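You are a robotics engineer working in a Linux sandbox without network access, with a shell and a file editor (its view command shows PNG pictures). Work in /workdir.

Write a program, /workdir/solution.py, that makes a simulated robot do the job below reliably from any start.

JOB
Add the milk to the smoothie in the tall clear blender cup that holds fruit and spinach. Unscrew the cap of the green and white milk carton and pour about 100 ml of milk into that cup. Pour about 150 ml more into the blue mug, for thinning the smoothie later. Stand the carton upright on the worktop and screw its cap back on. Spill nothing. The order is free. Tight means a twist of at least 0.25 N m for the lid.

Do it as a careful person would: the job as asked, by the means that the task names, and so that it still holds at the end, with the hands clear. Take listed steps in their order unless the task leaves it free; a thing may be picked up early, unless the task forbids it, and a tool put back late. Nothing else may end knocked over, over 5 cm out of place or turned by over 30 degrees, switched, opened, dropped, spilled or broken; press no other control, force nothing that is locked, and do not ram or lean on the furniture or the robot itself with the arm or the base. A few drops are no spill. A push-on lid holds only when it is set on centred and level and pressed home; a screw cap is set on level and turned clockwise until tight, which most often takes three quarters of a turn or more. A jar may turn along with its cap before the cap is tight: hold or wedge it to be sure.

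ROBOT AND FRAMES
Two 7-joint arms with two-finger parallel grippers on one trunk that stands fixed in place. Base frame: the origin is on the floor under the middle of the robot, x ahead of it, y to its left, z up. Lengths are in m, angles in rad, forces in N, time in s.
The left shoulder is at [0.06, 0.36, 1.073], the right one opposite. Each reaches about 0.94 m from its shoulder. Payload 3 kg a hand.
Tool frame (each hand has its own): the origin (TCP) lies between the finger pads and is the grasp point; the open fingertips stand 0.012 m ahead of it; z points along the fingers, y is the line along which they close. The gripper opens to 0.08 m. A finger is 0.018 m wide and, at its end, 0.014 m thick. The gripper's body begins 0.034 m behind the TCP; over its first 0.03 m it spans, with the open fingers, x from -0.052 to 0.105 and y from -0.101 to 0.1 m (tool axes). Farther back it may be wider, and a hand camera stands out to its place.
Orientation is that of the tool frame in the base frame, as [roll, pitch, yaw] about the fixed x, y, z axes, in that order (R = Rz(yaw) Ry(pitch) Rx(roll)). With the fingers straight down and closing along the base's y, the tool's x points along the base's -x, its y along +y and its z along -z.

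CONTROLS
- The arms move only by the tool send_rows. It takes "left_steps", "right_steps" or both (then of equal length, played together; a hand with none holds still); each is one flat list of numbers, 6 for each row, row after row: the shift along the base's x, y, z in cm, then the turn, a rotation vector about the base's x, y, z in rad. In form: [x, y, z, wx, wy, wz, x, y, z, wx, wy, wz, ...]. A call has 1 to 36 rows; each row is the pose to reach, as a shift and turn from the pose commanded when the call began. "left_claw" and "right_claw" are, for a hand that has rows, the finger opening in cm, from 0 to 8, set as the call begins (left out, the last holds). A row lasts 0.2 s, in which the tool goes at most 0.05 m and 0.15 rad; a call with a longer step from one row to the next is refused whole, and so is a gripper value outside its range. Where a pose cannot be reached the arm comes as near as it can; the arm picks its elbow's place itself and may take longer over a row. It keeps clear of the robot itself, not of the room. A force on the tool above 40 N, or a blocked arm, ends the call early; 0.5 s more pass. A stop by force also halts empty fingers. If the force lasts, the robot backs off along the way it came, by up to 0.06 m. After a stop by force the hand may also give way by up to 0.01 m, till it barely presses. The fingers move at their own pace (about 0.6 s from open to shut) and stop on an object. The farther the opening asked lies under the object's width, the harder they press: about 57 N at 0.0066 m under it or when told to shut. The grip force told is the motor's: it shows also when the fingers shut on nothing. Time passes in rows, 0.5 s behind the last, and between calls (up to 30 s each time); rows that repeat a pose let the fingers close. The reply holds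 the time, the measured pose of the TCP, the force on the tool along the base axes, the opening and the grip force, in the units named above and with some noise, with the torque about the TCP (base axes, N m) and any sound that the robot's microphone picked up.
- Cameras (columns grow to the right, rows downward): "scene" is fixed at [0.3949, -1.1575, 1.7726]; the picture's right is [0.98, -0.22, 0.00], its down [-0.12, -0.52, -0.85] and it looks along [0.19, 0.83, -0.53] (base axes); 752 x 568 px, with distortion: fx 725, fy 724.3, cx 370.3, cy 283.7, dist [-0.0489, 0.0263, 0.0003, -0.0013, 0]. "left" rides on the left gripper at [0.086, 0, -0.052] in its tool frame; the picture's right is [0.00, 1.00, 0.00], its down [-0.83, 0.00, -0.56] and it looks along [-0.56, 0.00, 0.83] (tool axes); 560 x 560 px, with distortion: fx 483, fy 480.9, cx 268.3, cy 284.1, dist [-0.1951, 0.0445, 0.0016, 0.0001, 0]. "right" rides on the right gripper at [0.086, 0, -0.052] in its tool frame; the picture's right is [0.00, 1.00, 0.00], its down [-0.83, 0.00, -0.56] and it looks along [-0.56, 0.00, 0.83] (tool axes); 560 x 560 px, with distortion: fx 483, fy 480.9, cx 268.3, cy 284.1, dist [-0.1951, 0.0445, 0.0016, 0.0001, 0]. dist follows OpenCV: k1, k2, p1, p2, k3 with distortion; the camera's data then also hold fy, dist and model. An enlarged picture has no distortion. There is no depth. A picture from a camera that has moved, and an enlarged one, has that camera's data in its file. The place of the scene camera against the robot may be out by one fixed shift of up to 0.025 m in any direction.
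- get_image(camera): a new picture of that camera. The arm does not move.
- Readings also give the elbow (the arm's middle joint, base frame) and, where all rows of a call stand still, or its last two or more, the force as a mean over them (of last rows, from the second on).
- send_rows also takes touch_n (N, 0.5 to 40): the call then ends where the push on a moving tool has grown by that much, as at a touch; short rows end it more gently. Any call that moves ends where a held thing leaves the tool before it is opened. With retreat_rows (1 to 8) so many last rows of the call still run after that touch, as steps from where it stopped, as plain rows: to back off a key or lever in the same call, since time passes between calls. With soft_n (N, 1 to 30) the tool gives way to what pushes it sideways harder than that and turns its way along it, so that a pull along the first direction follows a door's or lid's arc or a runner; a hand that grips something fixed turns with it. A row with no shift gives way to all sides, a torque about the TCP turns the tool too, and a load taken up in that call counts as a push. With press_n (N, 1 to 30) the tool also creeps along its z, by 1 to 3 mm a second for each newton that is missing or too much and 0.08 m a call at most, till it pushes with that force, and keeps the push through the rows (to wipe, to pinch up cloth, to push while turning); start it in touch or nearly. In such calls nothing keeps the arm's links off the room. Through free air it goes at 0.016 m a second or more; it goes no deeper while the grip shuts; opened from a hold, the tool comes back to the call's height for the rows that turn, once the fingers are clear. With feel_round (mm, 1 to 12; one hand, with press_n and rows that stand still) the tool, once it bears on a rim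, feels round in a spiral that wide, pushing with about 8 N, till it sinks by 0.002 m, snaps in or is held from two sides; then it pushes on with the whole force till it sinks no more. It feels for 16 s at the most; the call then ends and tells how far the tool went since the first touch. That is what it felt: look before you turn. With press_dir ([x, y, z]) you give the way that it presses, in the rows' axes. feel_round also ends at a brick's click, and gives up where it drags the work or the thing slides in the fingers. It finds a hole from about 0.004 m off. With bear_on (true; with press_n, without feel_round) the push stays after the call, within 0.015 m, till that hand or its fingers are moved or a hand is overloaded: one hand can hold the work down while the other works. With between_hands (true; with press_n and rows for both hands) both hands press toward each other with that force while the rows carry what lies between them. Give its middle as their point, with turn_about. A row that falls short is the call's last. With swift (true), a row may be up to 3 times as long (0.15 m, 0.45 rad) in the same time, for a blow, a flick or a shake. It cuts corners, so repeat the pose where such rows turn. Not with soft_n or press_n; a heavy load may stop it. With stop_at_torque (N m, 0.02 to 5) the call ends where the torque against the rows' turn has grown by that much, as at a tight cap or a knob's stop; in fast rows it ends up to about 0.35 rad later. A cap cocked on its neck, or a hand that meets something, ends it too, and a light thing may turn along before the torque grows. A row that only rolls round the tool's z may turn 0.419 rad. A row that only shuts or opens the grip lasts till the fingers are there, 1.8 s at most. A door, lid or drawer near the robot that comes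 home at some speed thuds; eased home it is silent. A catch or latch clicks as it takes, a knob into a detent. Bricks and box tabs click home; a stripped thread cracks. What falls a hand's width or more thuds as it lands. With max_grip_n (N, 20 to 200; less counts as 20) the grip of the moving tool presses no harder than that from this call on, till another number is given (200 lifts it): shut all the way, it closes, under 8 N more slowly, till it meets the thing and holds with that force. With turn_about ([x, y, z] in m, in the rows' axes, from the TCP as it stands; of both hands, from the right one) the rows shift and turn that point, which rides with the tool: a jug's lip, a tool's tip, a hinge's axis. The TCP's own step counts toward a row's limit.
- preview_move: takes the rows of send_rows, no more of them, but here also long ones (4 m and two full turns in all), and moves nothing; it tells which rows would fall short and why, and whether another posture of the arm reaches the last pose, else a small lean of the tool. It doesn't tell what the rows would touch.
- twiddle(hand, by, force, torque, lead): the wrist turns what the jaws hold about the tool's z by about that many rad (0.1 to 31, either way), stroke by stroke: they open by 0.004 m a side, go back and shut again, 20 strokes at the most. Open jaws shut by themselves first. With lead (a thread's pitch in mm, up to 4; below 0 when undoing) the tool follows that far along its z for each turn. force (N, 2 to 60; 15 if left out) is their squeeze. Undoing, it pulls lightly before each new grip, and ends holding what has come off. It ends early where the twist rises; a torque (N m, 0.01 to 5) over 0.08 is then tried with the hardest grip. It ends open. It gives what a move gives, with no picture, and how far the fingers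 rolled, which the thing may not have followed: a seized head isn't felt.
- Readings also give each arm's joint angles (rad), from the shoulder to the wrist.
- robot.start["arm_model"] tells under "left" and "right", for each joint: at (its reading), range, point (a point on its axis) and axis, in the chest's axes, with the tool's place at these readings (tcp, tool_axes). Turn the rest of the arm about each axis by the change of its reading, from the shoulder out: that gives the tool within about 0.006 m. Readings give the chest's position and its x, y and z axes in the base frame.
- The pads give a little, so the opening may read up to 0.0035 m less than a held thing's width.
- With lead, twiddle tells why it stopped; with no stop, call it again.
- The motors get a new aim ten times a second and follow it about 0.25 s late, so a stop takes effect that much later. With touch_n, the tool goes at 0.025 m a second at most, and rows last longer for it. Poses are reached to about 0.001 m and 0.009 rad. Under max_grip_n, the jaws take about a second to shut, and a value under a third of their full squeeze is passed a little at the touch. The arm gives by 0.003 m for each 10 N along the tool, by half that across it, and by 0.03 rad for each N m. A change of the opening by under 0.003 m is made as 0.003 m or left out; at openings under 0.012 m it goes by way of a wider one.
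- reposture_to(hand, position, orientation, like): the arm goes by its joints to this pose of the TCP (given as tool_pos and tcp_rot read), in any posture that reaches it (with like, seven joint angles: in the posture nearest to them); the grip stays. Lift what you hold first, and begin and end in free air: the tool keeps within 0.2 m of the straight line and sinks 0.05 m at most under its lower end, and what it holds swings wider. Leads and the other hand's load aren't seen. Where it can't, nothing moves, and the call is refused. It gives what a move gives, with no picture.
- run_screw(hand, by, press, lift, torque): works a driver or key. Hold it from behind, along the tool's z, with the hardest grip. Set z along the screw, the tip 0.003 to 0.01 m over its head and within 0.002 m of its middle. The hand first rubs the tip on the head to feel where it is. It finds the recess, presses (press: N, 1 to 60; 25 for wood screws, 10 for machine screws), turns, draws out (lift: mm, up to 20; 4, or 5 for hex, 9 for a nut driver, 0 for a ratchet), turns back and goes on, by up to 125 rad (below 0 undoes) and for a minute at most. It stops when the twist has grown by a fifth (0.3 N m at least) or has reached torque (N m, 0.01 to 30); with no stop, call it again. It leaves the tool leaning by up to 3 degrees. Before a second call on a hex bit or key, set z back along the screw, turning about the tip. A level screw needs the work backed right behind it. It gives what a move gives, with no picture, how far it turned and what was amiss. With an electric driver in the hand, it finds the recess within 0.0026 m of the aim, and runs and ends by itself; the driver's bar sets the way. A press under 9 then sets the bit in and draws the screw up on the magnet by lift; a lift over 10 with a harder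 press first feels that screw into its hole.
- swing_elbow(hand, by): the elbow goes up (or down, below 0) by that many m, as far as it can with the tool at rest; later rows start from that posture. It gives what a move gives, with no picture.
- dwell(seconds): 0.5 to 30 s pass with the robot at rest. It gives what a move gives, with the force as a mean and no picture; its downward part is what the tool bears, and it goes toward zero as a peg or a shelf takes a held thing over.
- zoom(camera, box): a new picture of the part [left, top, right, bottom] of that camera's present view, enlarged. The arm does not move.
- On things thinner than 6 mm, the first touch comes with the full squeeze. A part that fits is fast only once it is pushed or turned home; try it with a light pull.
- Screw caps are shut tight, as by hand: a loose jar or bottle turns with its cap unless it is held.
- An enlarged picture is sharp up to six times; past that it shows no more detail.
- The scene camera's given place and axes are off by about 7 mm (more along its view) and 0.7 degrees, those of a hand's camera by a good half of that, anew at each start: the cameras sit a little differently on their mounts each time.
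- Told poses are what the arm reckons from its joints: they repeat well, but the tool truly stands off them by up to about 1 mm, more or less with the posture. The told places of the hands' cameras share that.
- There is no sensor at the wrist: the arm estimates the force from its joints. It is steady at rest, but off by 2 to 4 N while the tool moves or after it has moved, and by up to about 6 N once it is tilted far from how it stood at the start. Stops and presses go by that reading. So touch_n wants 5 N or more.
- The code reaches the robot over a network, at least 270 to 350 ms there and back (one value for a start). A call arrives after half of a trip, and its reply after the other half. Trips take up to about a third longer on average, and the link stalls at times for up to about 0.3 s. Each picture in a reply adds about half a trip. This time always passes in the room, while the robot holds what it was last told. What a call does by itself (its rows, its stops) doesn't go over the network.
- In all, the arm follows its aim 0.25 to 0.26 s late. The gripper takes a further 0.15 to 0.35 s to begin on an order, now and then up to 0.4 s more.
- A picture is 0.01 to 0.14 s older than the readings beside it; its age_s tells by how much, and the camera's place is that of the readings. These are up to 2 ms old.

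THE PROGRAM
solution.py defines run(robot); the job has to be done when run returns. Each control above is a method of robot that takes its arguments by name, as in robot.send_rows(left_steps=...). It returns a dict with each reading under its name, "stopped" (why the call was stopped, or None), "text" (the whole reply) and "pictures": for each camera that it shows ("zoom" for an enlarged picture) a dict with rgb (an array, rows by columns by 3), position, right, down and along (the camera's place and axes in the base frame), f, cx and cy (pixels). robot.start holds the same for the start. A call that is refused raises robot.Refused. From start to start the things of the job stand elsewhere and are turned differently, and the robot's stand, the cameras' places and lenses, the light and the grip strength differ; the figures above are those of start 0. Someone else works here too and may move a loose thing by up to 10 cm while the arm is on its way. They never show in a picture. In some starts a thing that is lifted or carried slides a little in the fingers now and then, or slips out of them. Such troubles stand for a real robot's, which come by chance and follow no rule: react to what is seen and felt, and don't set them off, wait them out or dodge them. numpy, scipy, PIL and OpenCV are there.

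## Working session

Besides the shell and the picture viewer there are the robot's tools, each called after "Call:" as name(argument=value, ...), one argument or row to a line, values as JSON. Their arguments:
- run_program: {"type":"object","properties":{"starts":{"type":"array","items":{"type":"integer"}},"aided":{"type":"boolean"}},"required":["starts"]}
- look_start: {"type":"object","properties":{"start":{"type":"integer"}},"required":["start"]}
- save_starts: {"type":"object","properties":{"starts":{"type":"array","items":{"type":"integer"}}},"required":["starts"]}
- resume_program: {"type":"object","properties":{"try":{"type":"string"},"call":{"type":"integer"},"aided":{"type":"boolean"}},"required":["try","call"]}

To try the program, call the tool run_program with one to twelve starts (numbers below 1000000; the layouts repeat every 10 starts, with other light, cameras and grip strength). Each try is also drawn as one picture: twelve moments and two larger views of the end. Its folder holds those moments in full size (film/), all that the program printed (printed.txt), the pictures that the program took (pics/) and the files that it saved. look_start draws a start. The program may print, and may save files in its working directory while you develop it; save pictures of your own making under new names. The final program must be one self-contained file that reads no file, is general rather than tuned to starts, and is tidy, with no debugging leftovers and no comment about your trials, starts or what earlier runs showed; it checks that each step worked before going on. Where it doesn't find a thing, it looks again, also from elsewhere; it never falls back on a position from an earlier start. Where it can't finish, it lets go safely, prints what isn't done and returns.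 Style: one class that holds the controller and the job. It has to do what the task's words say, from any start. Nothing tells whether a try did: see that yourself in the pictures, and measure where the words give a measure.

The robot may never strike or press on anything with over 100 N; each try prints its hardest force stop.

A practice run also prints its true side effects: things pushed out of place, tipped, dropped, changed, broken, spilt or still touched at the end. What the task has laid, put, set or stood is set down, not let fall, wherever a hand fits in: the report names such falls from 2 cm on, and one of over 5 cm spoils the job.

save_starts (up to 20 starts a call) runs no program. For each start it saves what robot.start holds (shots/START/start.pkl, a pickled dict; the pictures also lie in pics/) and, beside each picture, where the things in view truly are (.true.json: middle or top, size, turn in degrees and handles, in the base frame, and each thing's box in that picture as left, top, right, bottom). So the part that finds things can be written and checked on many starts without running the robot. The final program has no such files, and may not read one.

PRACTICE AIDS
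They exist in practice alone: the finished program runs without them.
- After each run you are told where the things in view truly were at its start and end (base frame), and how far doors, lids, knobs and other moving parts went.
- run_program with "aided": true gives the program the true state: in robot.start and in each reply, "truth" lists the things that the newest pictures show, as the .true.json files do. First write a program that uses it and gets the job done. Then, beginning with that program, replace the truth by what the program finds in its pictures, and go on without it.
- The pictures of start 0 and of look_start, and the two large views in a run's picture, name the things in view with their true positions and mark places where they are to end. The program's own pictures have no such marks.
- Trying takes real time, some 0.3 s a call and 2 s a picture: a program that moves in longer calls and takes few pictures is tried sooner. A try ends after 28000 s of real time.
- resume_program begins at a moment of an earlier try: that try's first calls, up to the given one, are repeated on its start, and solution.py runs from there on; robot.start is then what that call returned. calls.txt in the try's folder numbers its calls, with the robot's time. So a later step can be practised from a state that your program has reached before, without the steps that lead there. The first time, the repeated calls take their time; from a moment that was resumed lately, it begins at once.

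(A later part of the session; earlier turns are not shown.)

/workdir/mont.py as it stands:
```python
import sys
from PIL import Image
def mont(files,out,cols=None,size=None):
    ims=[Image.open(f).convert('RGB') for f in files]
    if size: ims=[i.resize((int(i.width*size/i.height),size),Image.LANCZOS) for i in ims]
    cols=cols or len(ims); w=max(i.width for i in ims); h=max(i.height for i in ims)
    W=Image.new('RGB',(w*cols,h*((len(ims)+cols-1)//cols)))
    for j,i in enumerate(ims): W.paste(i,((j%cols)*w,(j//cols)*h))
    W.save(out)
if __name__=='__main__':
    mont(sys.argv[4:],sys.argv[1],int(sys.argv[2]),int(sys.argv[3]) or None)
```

```bash
cd /workdir/runs; cut -c1-330 007_start30/log.txt | sed 's/ q\[[^]]*\]//; s/take_carton\///' | head -100 | awk '{print substr($0,1,270)}'
```

```text
1 t 2.7 (4) go_to_lookout/travel/<genexpr> send_rows left [0.3901, 0.2504, 1.4298] [-3.138, 0.099, 3.138] F[-0.2, -0.1, -0.3] T[-0.02, -0.04, 0.08] w0.0799 g0.0 {"left joints allow a turn about the tool's z of": [5.061, -1.92]} | milk[0.634, -0.488, 1.016] y-69.0 t0 lid
2 t 2.7 (2) search/f/scan get_image left   | milk[0.634, -0.488, 1.016] y-69.0 t0 lid[0.634, -0.488, 1.131] y-69.0 t0 mug[0.602, 0.237, 0.947] y173.0 t0 tall[0.856, -0.001, 0.969] y-75.0 t0
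   ## scan['left', ['carton', 'mug', 'cup']] -> ['carton'] {'mug': [0.624, 0.2322], 'cup': [0.864, -0.0017]} yaw None handle 170 edge 0.4920000000000001 spot None None mount {'left': [0.0, 0.0, 0.0, 0.0, 0.0, 0.0], 'right': [0.0, 0.0, 0.0, 0.0, 0.0, 0.0]}
3 t 5.6 (3) go_to_lookout/travel/<genexpr> send_rows right [0.3897, -0.2696, 1.4306] [3.14, 0.101, 3.141] F[-0.2, -0.2, -1.3] T[-0.17, -0.21, 0.11] w0.0799 g0.0 {"right joints allow a turn about the tool's z of": [3.142, -5.061]} | milk[0.634, -0.488, 1.016] y-69.0 t0 l
4 t 5.6 (3) search/f/scan get_image right   | milk[0.634, -0.488, 1.016] y-69.0 t0 lid[0.634, -0.488, 1.131] y-69.0 t0 mug[0.602, 0.237, 0.947] y173.0 t0 tall[0.856, -0.001, 0.969] y-75.0 t0
   ## scan['right', ['carton']] -> [] {'mug': [0.624, 0.2322], 'cup': [0.864, -0.0017], 'carton': [0.642, -0.4906]} yaw 20.0 handle 170 edge 0.4920000000000001 spot None None mount {'left': [0.0, 0.0, 0.0, 0.0, 0.0, 0.0], 'right': [0.0, 0.0, 0.0, 0.0, 0.0, 0.0]}
5 t 11.3 (7) sight_carton/travel/<genexpr> send_rows right [0.6416, -0.4911, 1.2197] [-3.138, 0.002, -1.22] F[0.8, 0.8, 0.1] T[-0.04, -0.02, 0.18] w0.0799 g0.0 {"right joints allow a turn about the tool's z of": [4.189, -1.396]} | milk[0.634, -0.488, 1.016] y-69.0 t0 li
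6 t 11.3 (3) carry_by_top/f/sight_carton get_image right   | milk[0.634, -0.488, 1.016] y-69.0 t0 lid[0.634, -0.488, 1.131] y-69.0 t0 mug[0.602, 0.237, 0.947] y173.0 t0 tall[0.856, -0.001, 0.969] y-75.0 t0
7 t 16.2 (5) sight_carton/travel/<genexpr> send_rows right [0.6329, -0.4825, 1.2195] [3.14, -0.006, -2.775] F[0.3, 0.9, -1.0] T[-0.13, -0.35, -0.01] w0.0799 g0.1 {"right joints allow a turn about the tool's z of": [2.618, -2.967]} | milk[0.634, -0.488, 1.016] y-69.0 t0 
8 t 16.2 (2) carry_by_top/f/sight_carton get_image right   | milk[0.634, -0.488, 1.016] y-69.0 t0 lid[0.634, -0.488, 1.131] y-69.0 t0 mug[0.602, 0.237, 0.947] y173.0 t0 tall[0.856, -0.001, 0.969] y-75.0 t0
9 t 18.0 (2) sight_carton/travel/<genexpr> send_rows right [0.6389, -0.4862, 1.1689] [3.137, 0.002, -2.782] F[1.3, 1.9, 0.9] T[-0.33, -0.11, -0.1] w0.0799 g0.0 {"right joints allow a turn about the tool's z of": [2.618, -2.967]} | milk[0.634, -0.488, 1.016] y-69.0 t0 li
10 t 18.0 (2) carry_by_top/f/sight_carton get_image right   | milk[0.634, -0.488, 1.016] y-69.0 t0 lid[0.634, -0.488, 1.131] y-69.0 t0 mug[0.602, 0.237, 0.947] y173.0 t0 tall[0.856, -0.001, 0.969] y-75.0 t0
   ## sight_carton['right'] -> True {'mug': [0.624, 0.2322], 'cup': [0.864, -0.0017], 'carton': [0.6339, -0.4876]} yaw 20.9 handle 170 edge 0.4920000000000001 spot None None mount {'left': [0.0, 0.0, 0.0, 0.0, 0.0, 0.0], 'right': [3.5, 0.1, 3.0, -1.2, -0.0, -0.3]}
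11 t 19.7 (2) carry_by_top/travel/<genexpr> send_rows right [0.6332, -0.4878, 1.1613] [-3.138, 0.007, -2.772] F[1.6, -0.1, 0.9] T[-0.03, -0.01, 0.22] w0.0799 g0.0 {"right joints allow a turn about the tool's z of": [2.618, -2.967]} | milk[0.634, -0.488, 1.016] y-69.0 t0
12 t 23.3 (5) carry_by_top/<genexpr> send_rows right [0.6342, -0.4873, 1.1068] [3.14, -0.005, -2.773] F[2.0, 1.6, 4.0] T[-0.38, 0.04, 0.34] w0.0799 g0.0 {"right joints allow a turn about the tool's z of": [2.618, -2.967]} | milk[0.634, -0.488, 1.016] y-69.0 t0 lid[0.634
13 t 25.0 (4) carry_by_top/set_claw send_rows right [0.6343, -0.4875, 1.1071] [3.138, -0.005, -2.78] F[1.8, 2.1, 2.5] T[-0.4, -0.04, 0.27] w0.0662 g43.1 {"right joints allow a turn about the tool's z of": [2.618, -2.967]} | milk[0.634, -0.488, 1.016] y-69.0 t0 lid[0.634
14 t 25.0 (3) carry_by_top/f/scan get_image left   | milk[0.634, -0.488, 1.016] y-69.0 t0 lid[0.634, -0.488, 1.131] y-69.0 t0 mug[0.602, 0.237, 0.947] y173.0 t0 tall[0.856, -0.001, 0.969] y-75.0 t0
   ## scan['left', ['mug', 'cup']] -> [] {'mug': [0.624, 0.2321], 'cup': [0.864, -0.0019], 'carton': [0.6339, -0.4876]} yaw 20.9 handle 170 edge 0.4920000000000001 spot None None mount {'left': [0.0, 0.0, 0.0, 0.0, 0.0, 0.0], 'right': [3.5, 0.1, 3.0, -1.2, -0.0, -0.3]}
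   ## choose_spot[] -> None {'mug': [0.624, 0.2321], 'cup': [0.864, -0.0019], 'carton': [0.6339, -0.4876]} yaw 20.9 handle 170 edge 0.4920000000000001 spot [0.567 0.   ] 1.5707963267948966 mount {'left': [0.0, 0.0, 0.0, 0.0, 0.0, 0.0], 'right': [3.5, 0.1, 3.0, -1.2, -0.
15 t 27.4 (5) carry_by_top/travel/<genexpr> send_rows right [0.6342, -0.4876, 1.1231] [3.137, -0.005, -2.78] F[1.7, -0.1, -8.4] T[-0.17, 0.05, 0.05] w0.0662 g43.1 {"right joints allow a turn about the tool's z of": [2.618, -2.967]} | milk[0.634, -0.488, 1.032] y-69.0 t0
16 t 33.2 (14) carry_by_top/travel/<genexpr> send_rows right [0.5667, -0.0001, 1.1262] [-3.124, -0.012, -3.138] F[2.3, -2.2, 4.0] T[-0.54, -0.06, 0.35] w0.0664 g43.1 {"right joints allow a turn about the tool's z of": [1.396, -4.189]} | milk[0.564, -0.01, 1.018] y-89.0 
17 t 34.2 (3) carry_by_top/travel/<genexpr> send_rows right [0.5674, -0.0002, 1.1261] [3.14, -0.003, 3.136] F[-1.0, -3.1, 9.2] T[-0.59, -0.1, 0.3] w0.0664 g43.1 {"right joints allow a turn about the tool's z of": [1.396, -4.189]} | milk[0.564, -0.008, 1.018] y-89.0 t5 l
18 t 36.1 (4) f/lower_carton/<genexpr> send_rows right [0.5675, 0.0003, 1.126] [3.133, -0.005, 3.136] F[0.7, 1.6, -5.0] T[-0.18, 0.04, 0.1] w0.0664 g42.8 {'stopped': "stopped in row 5 (right hand): the force on the tool changed by as much as was asked; the commanded pos
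   ## lower_carton[] -> 0.01890000000000014 {'mug': [0.624, 0.2321], 'cup': [0.864, -0.0019], 'carton': [0.6339, -0.4876]} yaw 20.9 handle 170 edge 0.4920000000000001 spot [0.567 0.   ] 1.5707963267948966 mount {'left': [0.0, 0.0, 0.0, 0.0, 0.0, 0.0], 'right': [3.5, 0.1
19 t 37.5 (3) carry_by_top/set_claw send_rows right [0.5684, -0.0008, 1.1263] [3.122, 0.004, 3.136] F[1.5, -0.3, 1.1] T[-0.11, 0.05, 0.03] w0.0799 g0.2 {"right joints allow a turn about the tool's z of": [1.396, -4.189]} | milk[0.565, -0.01, 1.017] y-89.0 t2 lid[0.565, 
20 t 39.0 (3) carry_by_top/travel/<genexpr> send_rows right [0.5679, -0.0021, 1.1962] [3.122, 0.004, 3.136] F[0.3, 1.1, -0.6] T[-0.28, -0.15, -0.03] w0.0799 g0.3 {"right joints allow a turn about the tool's z of": [1.396, -4.189]} | milk[0.565, -0.015, 1.016] y-89.0 t0 
21 t 43.5 (6) travel/<genexpr> send_rows right [0.5673, -0.2151, 1.1907] [-3.14, 0.092, -1.576] F[-0.1, 0.3, 1.7] T[-0.11, -0.25, 0.0] w0.0799 g0.1 {"right joints allow a turn about the tool's z of": [3.316, -2.269]} | milk[0.565, -0.015, 1.016] y-89.0 t0 lid[0.565, -0.
22 t 48.0 (6) travel/<genexpr> send_rows right [0.5667, -0.089, 1.0251] [-0.969, 1.566, 0.607] F[-2.3, 2.5, -1.0] T[-0.02, -0.53, -0.23] w0.0799 g0.0 {"right joints allow a turn about the tool's z of": [4.538, -1.047]} | milk[0.565, -0.015, 1.016] y-89.0 t0 lid[0.565, -
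23 t 52.2 (6) sight_carton/travel/<genexpr> send_rows left [0.5667, -0.0002, 1.2199] [-3.14, 0.0, 1.569] F[-0.8, -1.7, -0.8] T[0.22, -0.14, 0.11] w0.0799 g0.0 {"left joints allow a turn about the tool's z of": [2.618, -2.967]} | milk[0.565, -0.015, 1.016] y-89.0 t0 lid[
24 t 52.2 (2) f/sight_carton get_image left   | milk[0.565, -0.015, 1.016] y-89.0 t0 lid[0.565, -0.015, 1.131] y-89.0 t0 mug[0.602, 0.237, 0.947] y173.0 t0 tall[0.856, -0.001, 0.969] y-75.0 t0
25 t 57.0 (6) sight_carton/travel/<genexpr> send_rows left [0.5606, -0.0151, 1.2201] [3.14, 0.002, -3.128] F[-0.9, -1.1, -1.3] T[0.02, -0.09, 0.02] w0.0799 g0.0 {"left joints allow a turn about the tool's z of": [4.363, -1.396]} | milk[0.565, -0.015, 1.016] y-89.0 t0 li
26 t 57.0 (2) f/sight_carton get_image left   | milk[0.565, -0.015, 1.016] y-89.0 t0 lid[0.565, -0.015, 1.131] y-89.0 t0 mug[0.602, 0.237, 0.947] y173.0 t0 tall[0.856, -0.001, 0.969] y-75.0 t0
27 t 58.9 (2) sight_carton/travel/<genexpr> send_rows left [0.5655, -0.0176, 1.1679] [3.14, 0.002, -3.129] F[0.3, 0.2, -0.2] T[-0.01, -0.06, 0.02] w0.0799 g0.0 {"left joints allow a turn about the tool's z of": [4.363, -1.396]} | milk[0.565, -0.015, 1.016] y-89.0 t0 lid
28 t 58.9 (2) f/sight_carton get_image left   | milk[0.565, -0.015, 1.016] y-89.0 t0 lid[0.565, -0.015, 1.131] y-89.0 t0 mug[0.602, 0.237, 0.947] y173.0 t0 tall[0.856, -0.001, 0.969] y-75.0 t0
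   ## sight_carton['left'] -> True {'mug': [0.624, 0.2321], 'cup': [0.864, -0.0019], 'carton': [0.5644, -0.0138]} yaw 0.8 handle 170 edge 0.4920000000000001 spot [0.567 0.   ] 1.5707963267948966 mount {'left': [2.1, 4.7, -0.5, 0.6, -0.0, -0.7], 'right': [3.5, 0.1, 3.0, 
29 t 60.7 (2) close_from_side/travel/<genexpr> send_rows right [0.5654, -0.0738, 1.025] [-1.021, 1.566, 0.562] F[-1.4, 2.1, -0.5] T[0.0, -0.44, -0.17] w0.0799 g0.0 {"right joints allow a turn about the tool's z of": [4.538, -1.047]} | milk[0.565, -0.015, 1.016] y-89.0 t
30 t 60.7 (2) close_from_side/f/glance get_image left   | milk[0.565, -0.015, 1.016] y-89.0 t0 lid[0.565, -0.015, 1.131] y-89.0 t0 mug[0.602, 0.237, 0.947] y173.0 t0 tall[0.856, -0.001, 0.969] y-75.0 t0
   ## glance['left'] -> 0.0001404074379950244 {'mug': [0.624, 0.2321], 'cup': [0.864, -0.0019], 'carton': [0.5643, -0.0139]} yaw 0.8 handle 170 edge 0.4920000000000001 spot [0.567 0.   ] 1.5707963267948966 mount {'left': [2.1, 4.7, -0.5, 0.6, -0.0, -0.7], 'right': [3.5,
31 t 65.0 (5) close_from_side/<genexpr> send_rows right [0.5645, -0.0191, 1.0247] [2.822, 1.569, -1.878] F[-1.0, 1.2, 0.1] T[-0.18, -0.41, -0.29] w0.0799 g0.1 {"right joints allow a turn about the tool's z of": [4.538, -1.047]} | milk[0.565, -0.015, 1.016] y-89.0 t0 lid
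32 t 67.2 (6) close_from_side/set_claw send_rows right [0.5644, -0.0192, 1.0251] [-1.77, 1.571, -0.187] F[1.7, -0.7, 1.0] T[-0.16, -0.42, -0.18] w0.0667 g43.1 {"right joints allow a turn about the tool's z of": [4.538, -1.047]} | milk[0.565, -0.015, 1.017] y-89.0 t0 lid
33 t 67.2 (2) close_from_side/f/glance get_image left   | milk[0.565, -0.015, 1.017] y-89.0 t0 lid[0.564, -0.014, 1.131] y-89.0 t0 mug[0.602, 0.237, 0.947] y173.0 t0 tall[0.856, -0.001, 0.969] y-75.0 t0
   ## glance['left'] -> 0.00035385607407913437 {'mug': [0.624, 0.2321], 'cup': [0.864, -0.0019], 'carton': [0.5641, -0.0137]} yaw 0.9 handle 170 edge 0.4920000000000001 spot [0.567 0.   ] 1.5707963267948966 mount {'left': [2.1, 4.7, -0.5, 0.6, -0.0, -0.7], 'right': [3.5
34 t 69.3 (5) unscrew/travel/<genexpr> send_rows left [0.564, -0.014, 1.1603] [-3.138, -0.005, -3.138] F[0.0, -0.3, -1.0] T[0.0, -0.1, -0.04] w0.0451 g0.1 {"left joints allow a turn about the tool's z of": [4.189, -1.396]} | milk[0.565, -0.015, 1.017] y-89.0 t0 lid[0.56
35 t 71.3 (5) go/unscrew/<genexpr> send_rows left [0.5644, -0.0145, 1.1394] [3.14, 0.002, -3.138] F[-1.4, -1.2, -0.1] T[0.13, -0.18, 0.09] w0.0451 g0.1 {"left joints allow a turn about the tool's z of": [4.189, -1.396]} | milk[0.565, -0.015, 1.017] y-89.0 t0 lid[0.565, 
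36 t 103.6 (96) go/unscrew twiddle left [0.5636, -0.0145, 1.1469] [3.138, 0.0, -2.102] F[-1.2, -1.6, -0.2] T[0.16, -0.06, 0.09] w0.0262 g43.2 {'stopped': 'it has come off its thread and is still held', 'fingers rolled': -7.33, 'strokes': 3} | milk[0.564, -0.014, 1.016] 
37 t 105.8 (8) unscrew/travel/<genexpr> send_rows left [0.5632, -0.0149, 1.187] [3.138, 0.0, -2.102] F[-0.3, -0.4, -1.0] T[0.08, -0.05, 0.06] w0.0262 g43.0 {"left joints allow a turn about the tool's z of": [5.411, -0.349]} | milk[0.564, -0.014, 1.016] y-89.0 t0 lid[0.5
38 t 109.1 (9) roll_wrist/travel/<genexpr> send_rows left [0.5641, -0.0142, 1.1868] [3.138, -0.004, 3.135] F[-1.2, -1.5, -1.9] T[0.22, -0.15, 0.11] w0.0259 g43.1 {"left joints allow a turn about the tool's z of": [4.363, -1.396]} | milk[0.564, -0.014, 1.016] y-89.0 t0 l
39 t 111.3 (7) move_watcher/travel/<genexpr> send_rows left [0.7117, 0.0644, 1.2213] [3.14, 0.253, 2.717] F[-0.6, -1.5, 0.3] T[0.12, -0.12, 0.03] w0.0259 g43.8 {"left joints allow a turn about the tool's z of": [3.665, -2.094]} | milk[0.564, -0.014, 1.016] y-89.0 t0 lid
40 t 111.3 (3) watch/f/measure_vessel get_image left   | milk[0.564, -0.014, 1.016] y-89.0 t0 lid[0.715, 0.064, 1.213] y-97.0 t15 mug[0.602, 0.237, 0.947] y173.0 t0 tall[0.856, -0.001, 0.969] y-75.0 t0
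41 t 111.3 (3) watch/f/measure_vessel zoom left   | milk[0.564, -0.014, 1.016] y-89.0 t0 lid[0.714, 0.064, 1.213] y-97.0 t15 mug[0.602, 0.237, 0.947] y173.0 t0 tall[0.856, -0.001, 0.969] y-75.0 t0
   ## measure_vessel['cup'] -> 0.008437360905507035 {'mug': [0.624, 0.2321], 'cup': [0.8568, 0.0026], 'carton': [0.5641, -0.0137]} yaw 0.9 handle 170 edge 0.4920000000000001 spot [0.567 0.   ] 1.5707963267948966 mount {'left': [2.1, 4.7, -0.5, 0.6, -0.0, -0.7], 'right':
   ## choose_pour['cup'] -> 1.4311699866353502 {'mug': [0.624, 0.2321], 'cup': [0.8568, 0.0026], 'carton': [0.5641, -0.0137]} yaw 0.9 handle 170 edge 0.4920000000000001 spot [0.567 0.   ] 1.5707963267948966 mount {'left': [2.1, 4.7, -0.5, 0.6, -0.0, -0.7], 'right': [3.5
42 t 116.5 (14) move_watcher/travel/<genexpr> send_rows left [0.8089, 0.1796, 1.0985] [-3.14, 0.647, 1.834] F[-0.3, -1.0, -1.2] T[-0.07, -0.18, 0.19] w0.0259 g43.5 {"left joints allow a turn about the tool's z of": [2.269, -3.491]} | milk[0.564, -0.015, 1.016] y-89.0 t0
43 t 116.5 (4) watch/f/cup_drift get_image left   | milk[0.564, -0.015, 1.016] y-89.0 t0 lid[0.81, 0.175, 1.091] y-154.0 t37 mug[0.602, 0.237, 0.947] y173.0 t0 tall[0.856, -0.001, 0.969] y-75.0 t0
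   ## cup_drift[] -> 0.01019803902718557 {'mug': [0.624, 0.2321], 'cup': [0.8568, 0.0026], 'carton': [0.5641, -0.0137]} yaw 0.9 handle 170 edge 0.4920000000000001 spot [0.567 0.   ] 1.5707963267948966 mount {'left': [2.1, 4.7, -0.5, 0.6, -0.0, -0.7], 'right': [3.5, 0.1,
44 t 118.7 (6) serve/travel/<genexpr> send_rows right [0.5643, -0.0192, 1.0451] [1.626, 1.567, -3.074] F[1.1, 0.9, -8.1] T[-0.18, -0.33, -0.02] w0.0667 g42.8 {"right joints allow a turn about the tool's z of": [4.538, -1.047]} | milk[0.564, -0.015, 1.037] y-89.0 t0 lid[
45 t 123.2 (15) serve/travel/<genexpr> send_rows right [0.7557, -0.0092, 1.0818] [1.57, 0.74, 3.0] F[-2.6, 2.7, -9.0] T[-0.15, -0.61, -0.5] w0.0667 g42.2 {"right joints allow a turn about the tool's z of": [3.316, -2.269]} | milk[0.75, -0.004, 1.076] y-98.0 t47 lid[0.81
46 t 123.2 (4) go/serve/meter get_image left   | milk[0.75, -0.004, 1.076] y-98.0 t47 lid[0.81, 0.175, 1.091] y-154.0 t37 mug[0.602, 0.237, 0.947] y173.0 t0 tall[0.856, -0.001, 0.969] y-75.0 t0
47 t 128.1 (16) serve/travel/<genexpr> send_rows right [0.5639, -0.0196, 1.0454] [1.289, 1.567, 2.875] F[0.0, 2.6, -7.3] T[-0.12, -0.25, -0.12] w0.0667 g42.7 {"right joints allow a turn about the tool's z of": [4.538, -1.047]} | milk[0.564, -0.016, 1.035] y-89.0 t5 lid[
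48 t 129.2 (3) serve/travel/<genexpr> send_rows right [0.5648, -0.0194, 1.0406] [1.321, 1.566, 2.906] F[-2.4, 2.7, -6.9] T[-0.21, -0.37, -0.29] w0.0667 g42.9 {"right joints allow a turn about the tool's z of": [4.538, -1.047]} | milk[0.565, -0.015, 1.031] y-89.0 t5 lid[
49 t 132.1 (10) f/lower_carton/<genexpr> send_rows right [0.5651, -0.0194, 1.0284] [2.855, 1.569, -1.843] F[-0.7, 3.0, -3.8] T[-0.14, -0.31, -0.06] w0.0667 g42.7 {'stopped': "stopped in row 10 (right hand): the force on the tool changed by as much as was asked; the comm
   ## lower_carton[] -> 0.0033000000000000806 {'mug': [0.624, 0.2321], 'cup': [0.8568, 0.0026], 'carton': [0.5641, -0.0137]} yaw 0.9 handle 170 edge 0.4920000000000001 spot [0.567 0.   ] 1.5707963267948966 mount {'left': [2.1, 4.7, -0.5, 0.6, -0.0, -0.7], 'right': [3.5,
   ## choose_pour['mug'] -> 1.4311699866353502 {'mug': [0.624, 0.2321], 'cup': [0.8568, 0.0026], 'carton': [0.5641, -0.0137]} yaw 0.9 handle 170 edge 0.4920000000000001 spot [0.567 0.   ] 1.5707963267948966 mount {'left': [2.1, 4.7, -0.5, 0.6, -0.0, -0.7], 'right': [3.5
50 t 135.8 (13) move_watcher/travel/<genexpr> send_rows left [0.6333, 0.3513, 1.226] [3.141, -0.024, 1.485] F[-0.2, -1.3, -0.2] T[0.09, -0.06, -0.08] w0.0259 g43.4 {"left joints allow a turn about the tool's z of": [1.92, -3.665]} | milk[0.565, -0.015, 1.018] y-89.0 t5 
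51 t 135.8 (3) watch/f/measure_vessel get_image left   | milk[0.565, -0.015, 1.018] y-89.0 t5 lid[0.634, 0.359, 1.218] y-174.0 t1 mug[0.602, 0.237, 0.947] y173.0 t0 tall[0.856, -0.001, 0.969] y-75.0 t0
52 t 135.8 (2) watch/f/measure_vessel zoom left   | milk[0.565, -0.015, 1.018] y-89.0 t5 lid[0.634, 0.359, 1.218] y-174.0 t1 mug[0.602, 0.237, 0.947] y173.0 t0 tall[0.856, -0.001, 0.969] y-75.0 t0
   ## measure_vessel['mug'] -> 0.006087993868991691 {'mug': [0.6206, 0.2372], 'cup': [0.8568, 0.0026], 'carton': [0.5641, -0.0137]} yaw 0.9 handle 175 edge 0.4920000000000001 spot [0.567 0.   ] 1.5707963267948966 mount {'left': [2.1, 4.7, -0.5, 0.6, -0.0, -0.7], 'right'
53 t 138.3 (5) serve/travel/<genexpr> send_rows right [0.5643, -0.0191, 1.0448] [-1.546, 1.566, 0.03] F[-0.7, 1.8, -8.5] T[0.13, -0.28, -0.18] w0.0667 g42.8 {"right joints allow a turn about the tool's z of": [4.538, -1.047]} | milk[0.564, -0.015, 1.035] y-90.0 t5 lid[0
54 t 142.7 (13) serve/travel/<genexpr> send_rows right [0.5181, 0.225, 1.0443] [1.571, 0.735, 3.0] F[0.6, 1.0, -6.4] T[-0.3, -0.84, -0.2] w0.0667 g43.3 {"right joints allow a turn about the tool's z of": [5.585, -1.92]} | milk[0.511, 0.23, 1.038] y-94.0 t48 lid[0.634, 0
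55 t 142.7 (3) go/serve/meter get_image left   | milk[0.511, 0.23, 1.038] y-94.0 t48 lid[0.634, 0.359, 1.218] y-174.0 t1 mug[0.602, 0.237, 0.947] y173.0 t0 tall[0.856, -0.001, 0.969] y-75.0 t0
56 t 147.8 (13) serve/travel/<genexpr> send_rows right [0.5649, -0.0192, 1.0457] [1.443, 1.555, 3.032] F[-2.1, 3.2, -7.9] T[-0.21, -0.26, -0.23] w0.0667 g42.5 {"right joints allow a turn about the tool's z of": [4.538, -1.047]} | milk[0.565, -0.015, 1.036] y-89.0 t5 lid
57 t 148.9 (3) serve/travel/<genexpr> send_rows right [0.5648, -0.0196, 1.0408] [-1.464, 1.564, 0.115] F[1.0, 2.7, -5.3] T[-0.39, -0.26, 0.15] w0.0667 g43.1 {"right joints allow a turn about the tool's z of": [4.538, -1.047]} | milk[0.565, -0.015, 1.031] y-89.0 t5 lid[0
58 t 151.9 (10) f/lower_carton/<genexpr> send_rows right [0.5643, -0.0192, 1.0286] [-1.178, 1.564, 0.403] F[-0.6, 2.2, -5.7] T[-0.07, -0.23, 0.06] w0.0667 g42.8 {'stopped': "stopped in row 11 (right hand): the force on the tool changed by as much as was asked; the comma
   ## lower_carton[] -> 0.0035000000000000586 {'mug': [0.6206, 0.2372], 'cup': [0.8568, 0.0026], 'carton': [0.5641, -0.0137]} yaw 0.9 handle 175 edge 0.4920000000000001 spot [0.567 0.   ] 1.5707963267948966 mount {'left': [2.1, 4.7, -0.5, 0.6, -0.0, -0.7], 'right': [3.5
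59 t 156.5 (16) screw_on/travel/<genexpr> send_rows left [0.5423, -0.0141, 1.1951] [-3.141, -0.003, 3.14] F[-0.3, -1.8, -0.1] T[0.21, 0.0, 0.07] w0.0259 g43.0 {"left joints allow a turn about the tool's z of": [4.363, -1.396]} | milk[0.564, -0.014, 1.018] y-89.0 t5 lid[
60 t 156.5 (2) screw_on/f/glance get_image left   | milk[0.564, -0.015, 1.018] y-89.0 t5 lid[0.535, -0.014, 1.187] y-79.0 t0 mug[0.602, 0.237, 0.947] y173.0 t0 tall[0.856, -0.001, 0.969] y-75.0 t0
   ## glance['left'] -> 0.009868744068035734 {'mug': [0.6206, 0.2372], 'cup': [0.8568, 0.0026], 'carton': [0.5642, -0.0038]} yaw 0.9 handle 175 edge 0.4920000000000001 spot [0.567 0.   ] 1.5707963267948966 mount {'left': [2.1, 4.7, -0.5, 0.6, -0.0, -0.7], 'right': [3.5,
61 t 159.7 (10) screw_on/travel/<genexpr> send_rows left [0.5645, -0.0033, 1.1516] [3.14, 0.002, -3.138] F[0.0, -1.5, -0.2] T[0.15, 0.01, 0.15] w0.0259 g42.9 {"left joints allow a turn about the tool's z of": [4.363, -1.396]} | milk[0.564, -0.015, 1.018] y-89.0 t5 lid[0
62 t 161.7 (6) go/screw_on send_rows left [0.5643, -0.0035, 1.1491] [-3.138, 0.005, -3.138] F[0.4, -1.6, 5.7] T[0.2, 0.17, 0.19] w0.0259 g42.8 {"left joints allow a turn about the tool's z of": [4.363, -1.396]} | milk[0.564, -0.015, 1.018] y-89.0 t5 lid[0.557, -0.003, 1
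63 t 203.9 (114) go/screw_on twiddle left [0.5627, -0.0082, 1.151] [3.14, -0.007, 0.569] F[-2.4, -1.2, -0.1] T[0.11, -0.19, 0.03] w0.0405 g0.0 {'fingers rolled': 12.008, 'strokes': 5} | milk[0.564, -0.015, 1.018] y-89.0 t5 lid[0.557, -0.009, 1.136] y-17.0 t35 mug[0.602,
64 t 205.8 (5) screw_on/travel/<genexpr> send_rows left [0.5621, -0.0086, 1.186] [3.14, -0.007, 0.569] F[-0.4, -1.5, -0.2] T[0.17, 0.01, -0.01] w0.0405 g0.1 {"left joints allow a turn about the tool's z of": [1.745, -4.014]} | milk[0.564, -0.015, 1.018] y-89.0 t5 lid[0.
65 t 207.2 (3) roll_wrist/travel/<genexpr> send_rows left [0.5623, -0.0089, 1.1857] [-3.141, -0.007, 0.81] F[-0.3, -2.4, 0.0] T[0.37, 0.01, -0.07] w0.0405 g0.1 {"left joints allow a turn about the tool's z of": [2.094, -3.665]} | milk[0.564, -0.015, 1.018] y-89.0 t5 lid
66 t 207.2 (2) screw_on/f/glance get_image left   | milk[0.564, -0.015, 1.018] y-89.0 t5 lid[0.557, -0.009, 1.136] y-17.0 t35 mug[0.602, 0.237, 0.947] y173.0 t0 tall[0.856, -0.001, 0.969] y-75.0 t0
   ## glance['left'] -> 0.002632580223231846 {'mug': [0.6206, 0.2372], 'cup': [0.8568, 0.0026], 'carton': [0.5617, -0.0046]} yaw 85.2 handle 175 edge 0.4920000000000001 spot [0.567 0.   ] 1.5707963267948966 mount {'left': [2.1, 4.7, -0.5, 0.6, -0.0, -0.7], 'right': [3.5
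67 t 209.0 (3) go/release_from_side/set_claw send_rows right [0.5638, -0.0198, 1.0292] [-2.059, 1.565, -0.479] F[-2.9, -2.6, 2.8] T[-0.2, -0.64, -0.4] w0.0797 g0.2 {"right joints allow a turn about the tool's z of": [4.538, -1.047]} | milk[0.564, -0.02, 1.017] y-89.0 t2
68 t 211.5 (3) release_from_side/travel/<genexpr> send_rows right [0.5643, -0.1047, 1.0291] [-1.904, 1.567, -0.321] F[-3.0, 2.8, -0.6] T[-0.03, -0.26, -0.53] w0.0797 g0.1 {"right joints allow a turn about the tool's z of": [4.538, -1.047]} | milk[0.564, -0.025, 1.016] y
69 t 217.3 (7) go_to_lookout/travel/<genexpr> send_rows left [0.3898, 0.2502, 1.4305] [3.138, 0.105, -3.14] F[-0.8, -1.3, 0.0] T[0.11, -0.1, 0.14] w0.0405 g0.0 {"left joints allow a turn about the tool's z of": [4.189, -3.142]} | milk[0.564, -0.025, 1.016] y-89.0 t0 lid
70 t 222.4 (8) travel/<genexpr> send_rows right [0.5674, -0.2198, 1.2001] [3.138, -0.002, -1.565] F[1.9, 0.1, -0.5] T[-0.08, 0.2, 0.02] w0.0797 g0.0 {"right joints allow a turn about the tool's z of": [3.316, -2.269]} | milk[0.564, -0.025, 1.016] y-89.0 t0 lid[0.562, -0
71 t 225.8 (4) move_watcher/travel/<genexpr> send_rows left [0.5369, -0.0043, 1.2247] [-3.136, 0.202, 3.142] F[-0.8, 0.1, -1.4] T[0.02, -0.31, 0.03] w0.0405 g0.0 {"left joints allow a turn about the tool's z of": [4.363, -1.222]} | milk[0.564, -0.025, 1.016] y-89.0 t0 l
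72 t 227.3 (2) carry/travel/<genexpr> send_rows left [0.5522, -0.0044, 1.1512] [-3.14, 0.213, 3.14] F[-1.3, -0.6, 0.2] T[0.04, -0.09, 0.05] w0.0797 g0.0 {"left joints allow a turn about the tool's z of": [4.887, -1.222]} | milk[0.564, -0.025, 1.016] y-89.0 t0 lid[0.562,
73 t 229.2 (3) weigh/carry/<genexpr> send_rows left [0.5566, -0.0057, 1.1336] [-3.126, 0.215, -3.142] F[-1.9, 0.3, 0.5] T[-0.21, -0.2, 0.09] w0.0797 g0.3 {'stopped': 'stopped in row 6 (left hand): the force on the tool passed its limit at 40 N (the readings are from aft
74 t 235.1 (15) weigh/carry/set_claw send_rows left [0.5566, -0.0073, 1.1373] [-3.11, 0.222, -3.14] F[-2.4, -2.9, 5.9] T[-0.4, -0.19, 0.05] w0.0313 g43.0 {"left joints allow a turn about the tool's z of": [4.887, -1.222], 'stops so far': '1, the hardest at 40 N'} | milk
75 t 239.5 (11) weigh/carry/<genexpr> send_rows left [0.6292, 0.2146, 1.2417] [3.122, 0.203, -3.116] F[0.1, -0.8, -0.4] T[0.08, 0.0, 0.01] w0.0108 g43.1 {"left joints allow a turn about the tool's z of": [3.84, -1.745], 'stops so far': '1, the hardest at 40 N'} | milk[0
76 t 243.9 (9) weigh/carry/<genexpr> send_rows left [0.8201, 0.4041, 1.1448] [3.138, 0.211, -3.082] F[-0.5, -0.2, -0.5] T[-0.15, -0.03, 0.02] w0.0105 g42.9 {"left joints allow a turn about the tool's z of": [3.84, -2.094], 'stops so far': '1, the hardest at 40 N'} | mil
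77 t 246.7 (5) weigh/carry/<genexpr> send_rows left [0.8197, 0.4054, 1.1238] [-3.14, 0.204, -3.08] F[-0.7, -1.7, -0.8] T[0.12, -0.18, 0.05] w0.0105 g43.5 {"left joints allow a turn about the tool's z of": [4.014, -2.094], 'stops so far': '1, the hardest at 40 N'} | milk
78 t 248.6 (3) weigh/carry/set_claw send_rows left [0.8197, 0.4052, 1.1236] [-3.14, 0.203, -3.08] F[-0.8, -1.6, -0.6] T[0.11, -0.19, 0.05] w0.0797 g0.0 {"left joints allow a turn about the tool's z of": [4.014, -2.094], 'heard': 'thud', 'stops so far': '1, the hardest a
79 t 250.0 (2) weigh/carry/<genexpr> send_rows left [0.8097, 0.4052, 1.1718] [-3.138, 0.206, -3.081] F[-1.3, -1.1, -1.8] T[0.15, -0.08, 0.06] w0.0797 g0.0 {"left joints allow a turn about the tool's z of": [3.84, -2.094], 'stops so far': '1, the hardest at 40 N'} | milk
80 t 252.4 (3) move_watcher/travel/<genexpr> send_rows left [0.6801, 0.2564, 1.2033] [3.141, 0.08, -2.895] F[-1.4, -1.4, -1.0] T[0.19, -0.14, 0.0] w0.0797 g0.1 {"left joints allow a turn about the tool's z of": [4.189, -1.571], 'stops so far': '1, the hardest at 40 N'} 
81 t 252.4 (2) weigh get_image left   | milk[0.552, 0.062, 1.016] y-75.0 t0 lid[0.832, 0.281, 0.923] y5.0 t0 mug[0.602, 0.237, 0.947] y173.0 t0 tall[0.856, -0.001, 0.969] y-75.0 t0
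82 t 252.4 (2) weigh zoom left   | milk[0.552, 0.062, 1.016] y-75.0 t0 lid[0.832, 0.281, 0.923] y5.0 t0 mug[0.602, 0.237, 0.947] y173.0 t0 tall[0.856, -0.001, 0.969] y-75.0 t0
```

```bash
cd /workdir/dev; cat > slides.py <<'E'
import re,sys,numpy as np,glob,warnings
warnings.filterwarnings('ignore')
from scipy.spatial.transform import Rotation as Rot
def parse(d):
    out=[]
    for l in open(d+'/log.txt'):
        m=re.match(r'(\d+) t ([\d.]+) \(\d+\) (\S*) (\w+) (\w+) (\[.*?\]) (\[.*?\]) F(\[.*?\]) T(\[.*?\]) w(\S+) g(\S+)',l)
        if not m: continue
        T={a:(np.array(eval(b)),float(c),float(e)) for a,b,c,e in re.findall(r'(milk|lid|mug|tall)(\[.*?\]) y(\S+) t(\S+)',l.split('|')[-1])}
        out.append(dict(n=int(m[1]),t=float(m[2]),where=m[3],ctl=m[4],h=m[5],p=np.array(eval(m[6])),R=Rot.from_euler('xyz',eval(m[7])).as_matrix(),w=float(m[10]),g=float(m[11]),T=T,l=l))
    return out
if __name__=='__main__':
  for d in sorted(glob.glob('../runs/%s*'%sys.argv[1])):
    s=''; prev={}; last={}
    for c in parse(d):
        for k in('mug','tall'):
            if k in c['T']:
                if k in last and np.linalg.norm(last[k]-c['T'][k][0])>0.003: s+='\n   %d t%.0f %s MOVED %s %s'%(c['n'],c['t'],c['where'].split('/')[0],k,np.round(1e3*(c['T'][k][0]-last[k])))
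                last[k]=c['T'][k][0]
        k='milk' if c['w']>0.05 else 'lid'
        if c['g']>10 and k in c['T']:
            rel=(c['T'][k][0]-c['p'])@c['R']*1e3; up=np.degrees(np.arccos(np.clip(abs(c['R'][2]).max() if 0 else 1,-1,1)))
            if c['h'] in prev and np.linalg.norm(rel-prev[c['h']])>2.5: s+='\n   %d t%.0f %s %s %s slid %s tilt %s w%s'%(c['n'],c['t'],c['where'].split('/')[0],c['h'],k,np.round(rel-prev[c['h']]),c['T'][k][2],c['w'])
            prev[c['h']]=rel
        else: prev.pop(c['h'],None)
        if 'milk' in c['T']:
            if 'milk' in last and not any(h in prev for h in prev if h=='right') and c['g']<10 and np.linalg.norm(last['milk']-c['T']['milk'][0])>0.008: s+='\n   %d t%.0f %s carton moved %s'%(c['n'],c['t'],c['where'].split('/')[0],np.round(1e3*(c['T']['milk'][0]-last['milk'])))
            last['milk']=c['T']['milk'][0]
        if c['ctl']=='twiddle': s+='\n   %d tw z%.4f %s lid %s'%(c['n'],c['p'][2],re.sub(r"['{}]|fingers |the |stopped: ",'',c['l'].split(' q[')[1].split(']',1)[1].split('|')[0])[:70].replace("'",''),c['T'].get('lid'))
    print(d[-8:],s.replace('array',''))
E
python3 slides.py 007; cd ../runs; python3 ../mont.py /tmp/a.png 5 200 007_start3*/scale_*.png; ls 007_start3*/scale_*.png; grep -h "^Runtime\|^  File\|^7[01] " 007_start32/log.txt | cut -c1-330 | tail -8
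```

```text
_start30 
   16 t33 carry_by_top right milk slid [ 2. -7. 17.] tilt 6.0 w0.0664
   36 tw z1.1469  stopped: it has come off its thread and is still held, rolled: -7.33, lid (([ 0.564, -0.014,  1.139]), -30.0, 1.0)
   50 t136 move_watcher left lid slid [7. 0. 0.] tilt 1.0 w0.0259
   63 tw z1.1510  rolled: 12.008, strokes: 5  lid (([ 0.557, -0.009,  1.136]), -17.0, 35.0)
   75 t240 weigh left lid slid [-1.  7. 20.] tilt 80.0 w0.0108
_start31 
   33 tw z1.1471  stopped: it has come off its thread and is still held, rolled: -7.33, lid (([0.568, 0.   , 1.14 ]), -119.0, 0.0)
   74 tw z1.1379  stopped: twist at wrist rose to torque asked for, rolled: 4.608, stro lid (([0.568, 0.   , 1.131]), -91.0, 0.0)
_start32 
   34 tw z1.1472  stopped: it has come off its thread and is still held, rolled: -7.33, lid (([0.574, 0.   , 1.14 ]), 60.0, 0.0)
   61 tw z1.1393  stopped: twist at wrist rose to torque asked for, rolled: 5.428, stro lid (([0.574, 0.   , 1.131]), 31.0, 0.0)
_start33 
   35 tw z1.1468  stopped: it has come off its thread and is still held, rolled: -7.33, lid (([ 0.544, -0.08 ,  1.139]), 60.0, 0.0)
   62 tw z1.1385  stopped: twist at wrist rose to torque asked for, rolled: 4.59, strok lid (([ 0.545, -0.079,  1.131]), 90.0, 0.0)
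_start34 
   35 tw z1.1475  stopped: it has come off its thread and is still held, rolled: -7.33, lid (([ 0.588, -0.089,  1.139]), 59.0, 0.0)
   62 tw z1.1395  stopped: twist at wrist rose to torque asked for, rolled: 4.695, stro lid (([ 0.587, -0.088,  1.131]), 88.0, 1.0)
   74 t227 weigh left milk slid [4. 3. 9.] tilt 1.0 w0.0643
_start35 
   35 tw z1.1471  stopped: it has come off its thread and is still held, rolled: -7.33, lid (([0.571, 0.   , 1.14 ]), -121.0, 0.0)
   62 tw z1.1371  stopped: twist at wrist rose to torque asked for, rolled: 4.852, stro lid (([5.710e-01, 1.000e-03, 1.131e+00]), -104.0, 0.0)
_start36 
   35 tw z1.1487  stopped: it has come off its thread and is still held, rolled: -7.33, lid (([ 5.68e-01, -1.00e-03,  1.14e+00]), -43.0, 0.0)
   62 tw z1.1397  stopped: twist at wrist rose to torque asked for, rolled: 6.301, stro lid (([5.680e-01, 1.000e-03, 1.131e+00]), -98.0, 0.0)
   74 t221 weigh left lid slid [-30. -13. -40.] tilt 0.0 w0.0
   75 t228 weigh left lid slid [ 38. -69. -18.] tilt 0.0 w0.0
   76 t236 weigh left lid slid [ 43. -66. -19.] tilt 0.0 w0.0
   77 t244 weigh left lid slid [ 47. -64. -20.] tilt 0.0 w0.0
   78 t251 weigh left lid slid [ 45. -63. -22.] tilt 0.0 w0.0
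   79 t259 weigh left lid slid [ 56. -58. -19.] tilt 0.0 w0.0
   80 t267 weigh left lid slid [ 53. -57. -20.] tilt 0.0 w0.0
   81 t274 weigh left lid slid [ 62. -50. -30.] tilt 0.0 w0.0
_start37 
   41 tw z1.1487  stopped: it has come off its thread and is still held, rolled: -7.505 lid (([0.607, 0.   , 1.141]), 70.0, 0.0)
   68 tw z1.1391  stopped: twist at wrist rose to torque asked for, rolled: 4.433, stro lid (([0.607, 0.   , 1.131]), 89.0, 0.0)
_start38 
   35 tw z1.1475  stopped: it has come off its thread and is still held, rolled: -7.33, lid (([0.571, 0.   , 1.14 ]), 61.0, 0.0)
   62 tw z1.1379  stopped: twist at wrist rose to torque asked for, rolled: 7.575, stro lid (([0.572, 0.   , 1.131]), -76.0, 0.0)
_start39 
   35 tw z1.1479  stopped: it has come off its thread and is still held, rolled: -7.33, lid (([ 0.565, -0.002,  1.14 ]), 137.0, 0.0)
   62 tw z1.1414  stopped: twist at wrist rose to torque asked for, rolled: 8.57, strok lid (([ 5.660e-01, -1.000e-03,  1.131e+00]), -64.0, 0.0)
007_start30/scale_carton.png
007_start31/scale_carton.png
007_start34/scale_carton.png
007_start35/scale_carton.png
007_start36/scale_carton.png
007_start37/scale_carton.png
007_start38/scale_carton.png
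007_start39/scale_carton.png
  File "/workdir/dev/wrap.py", line 35, in go
  File "/workdir/dev/job.py", line 835, in run
  File "/workdir/dev/job.py", line 496, in go_to_lookout
  File "/workdir/dev/job.py", line 443, in travel
RuntimeError: the left hand does not reach its goal
70 t 221.9 (2) move_watcher/travel/<genexpr> send_rows left [0.4737, 0.1388, 1.314] [-3.112, 0.04, -1.962] F[-0.1, -0.8, 0.7] T[0.06, 0.1, 0.09] w0.0411 g0.1 q[-0.09, 1.52, 2.76, 1.56, -1.59, 2.78, -3.64] {'left hand out of reach, approached as far as the arm can': 'row 1 (row 1: joint 7 at its end (1 is at the shoulder); short 
71 t 222.9 (1) move_watcher/travel/<genexpr> send_rows left [0.4735, 0.1398, 1.3131] [-3.12, 0.037, -1.971] F[0.4, -0.5, 0.6] T[-0.02, 0.2, 0.04] w0.0411 g0.1 q[-0.09, 1.53, 2.76, 1.56, -1.58, 2.78, -3.64] {'left hand out of reach, approached as far as the arm can': 'row 1 (row 1: joint 7 at its end (1 is at the shoulder); short
```

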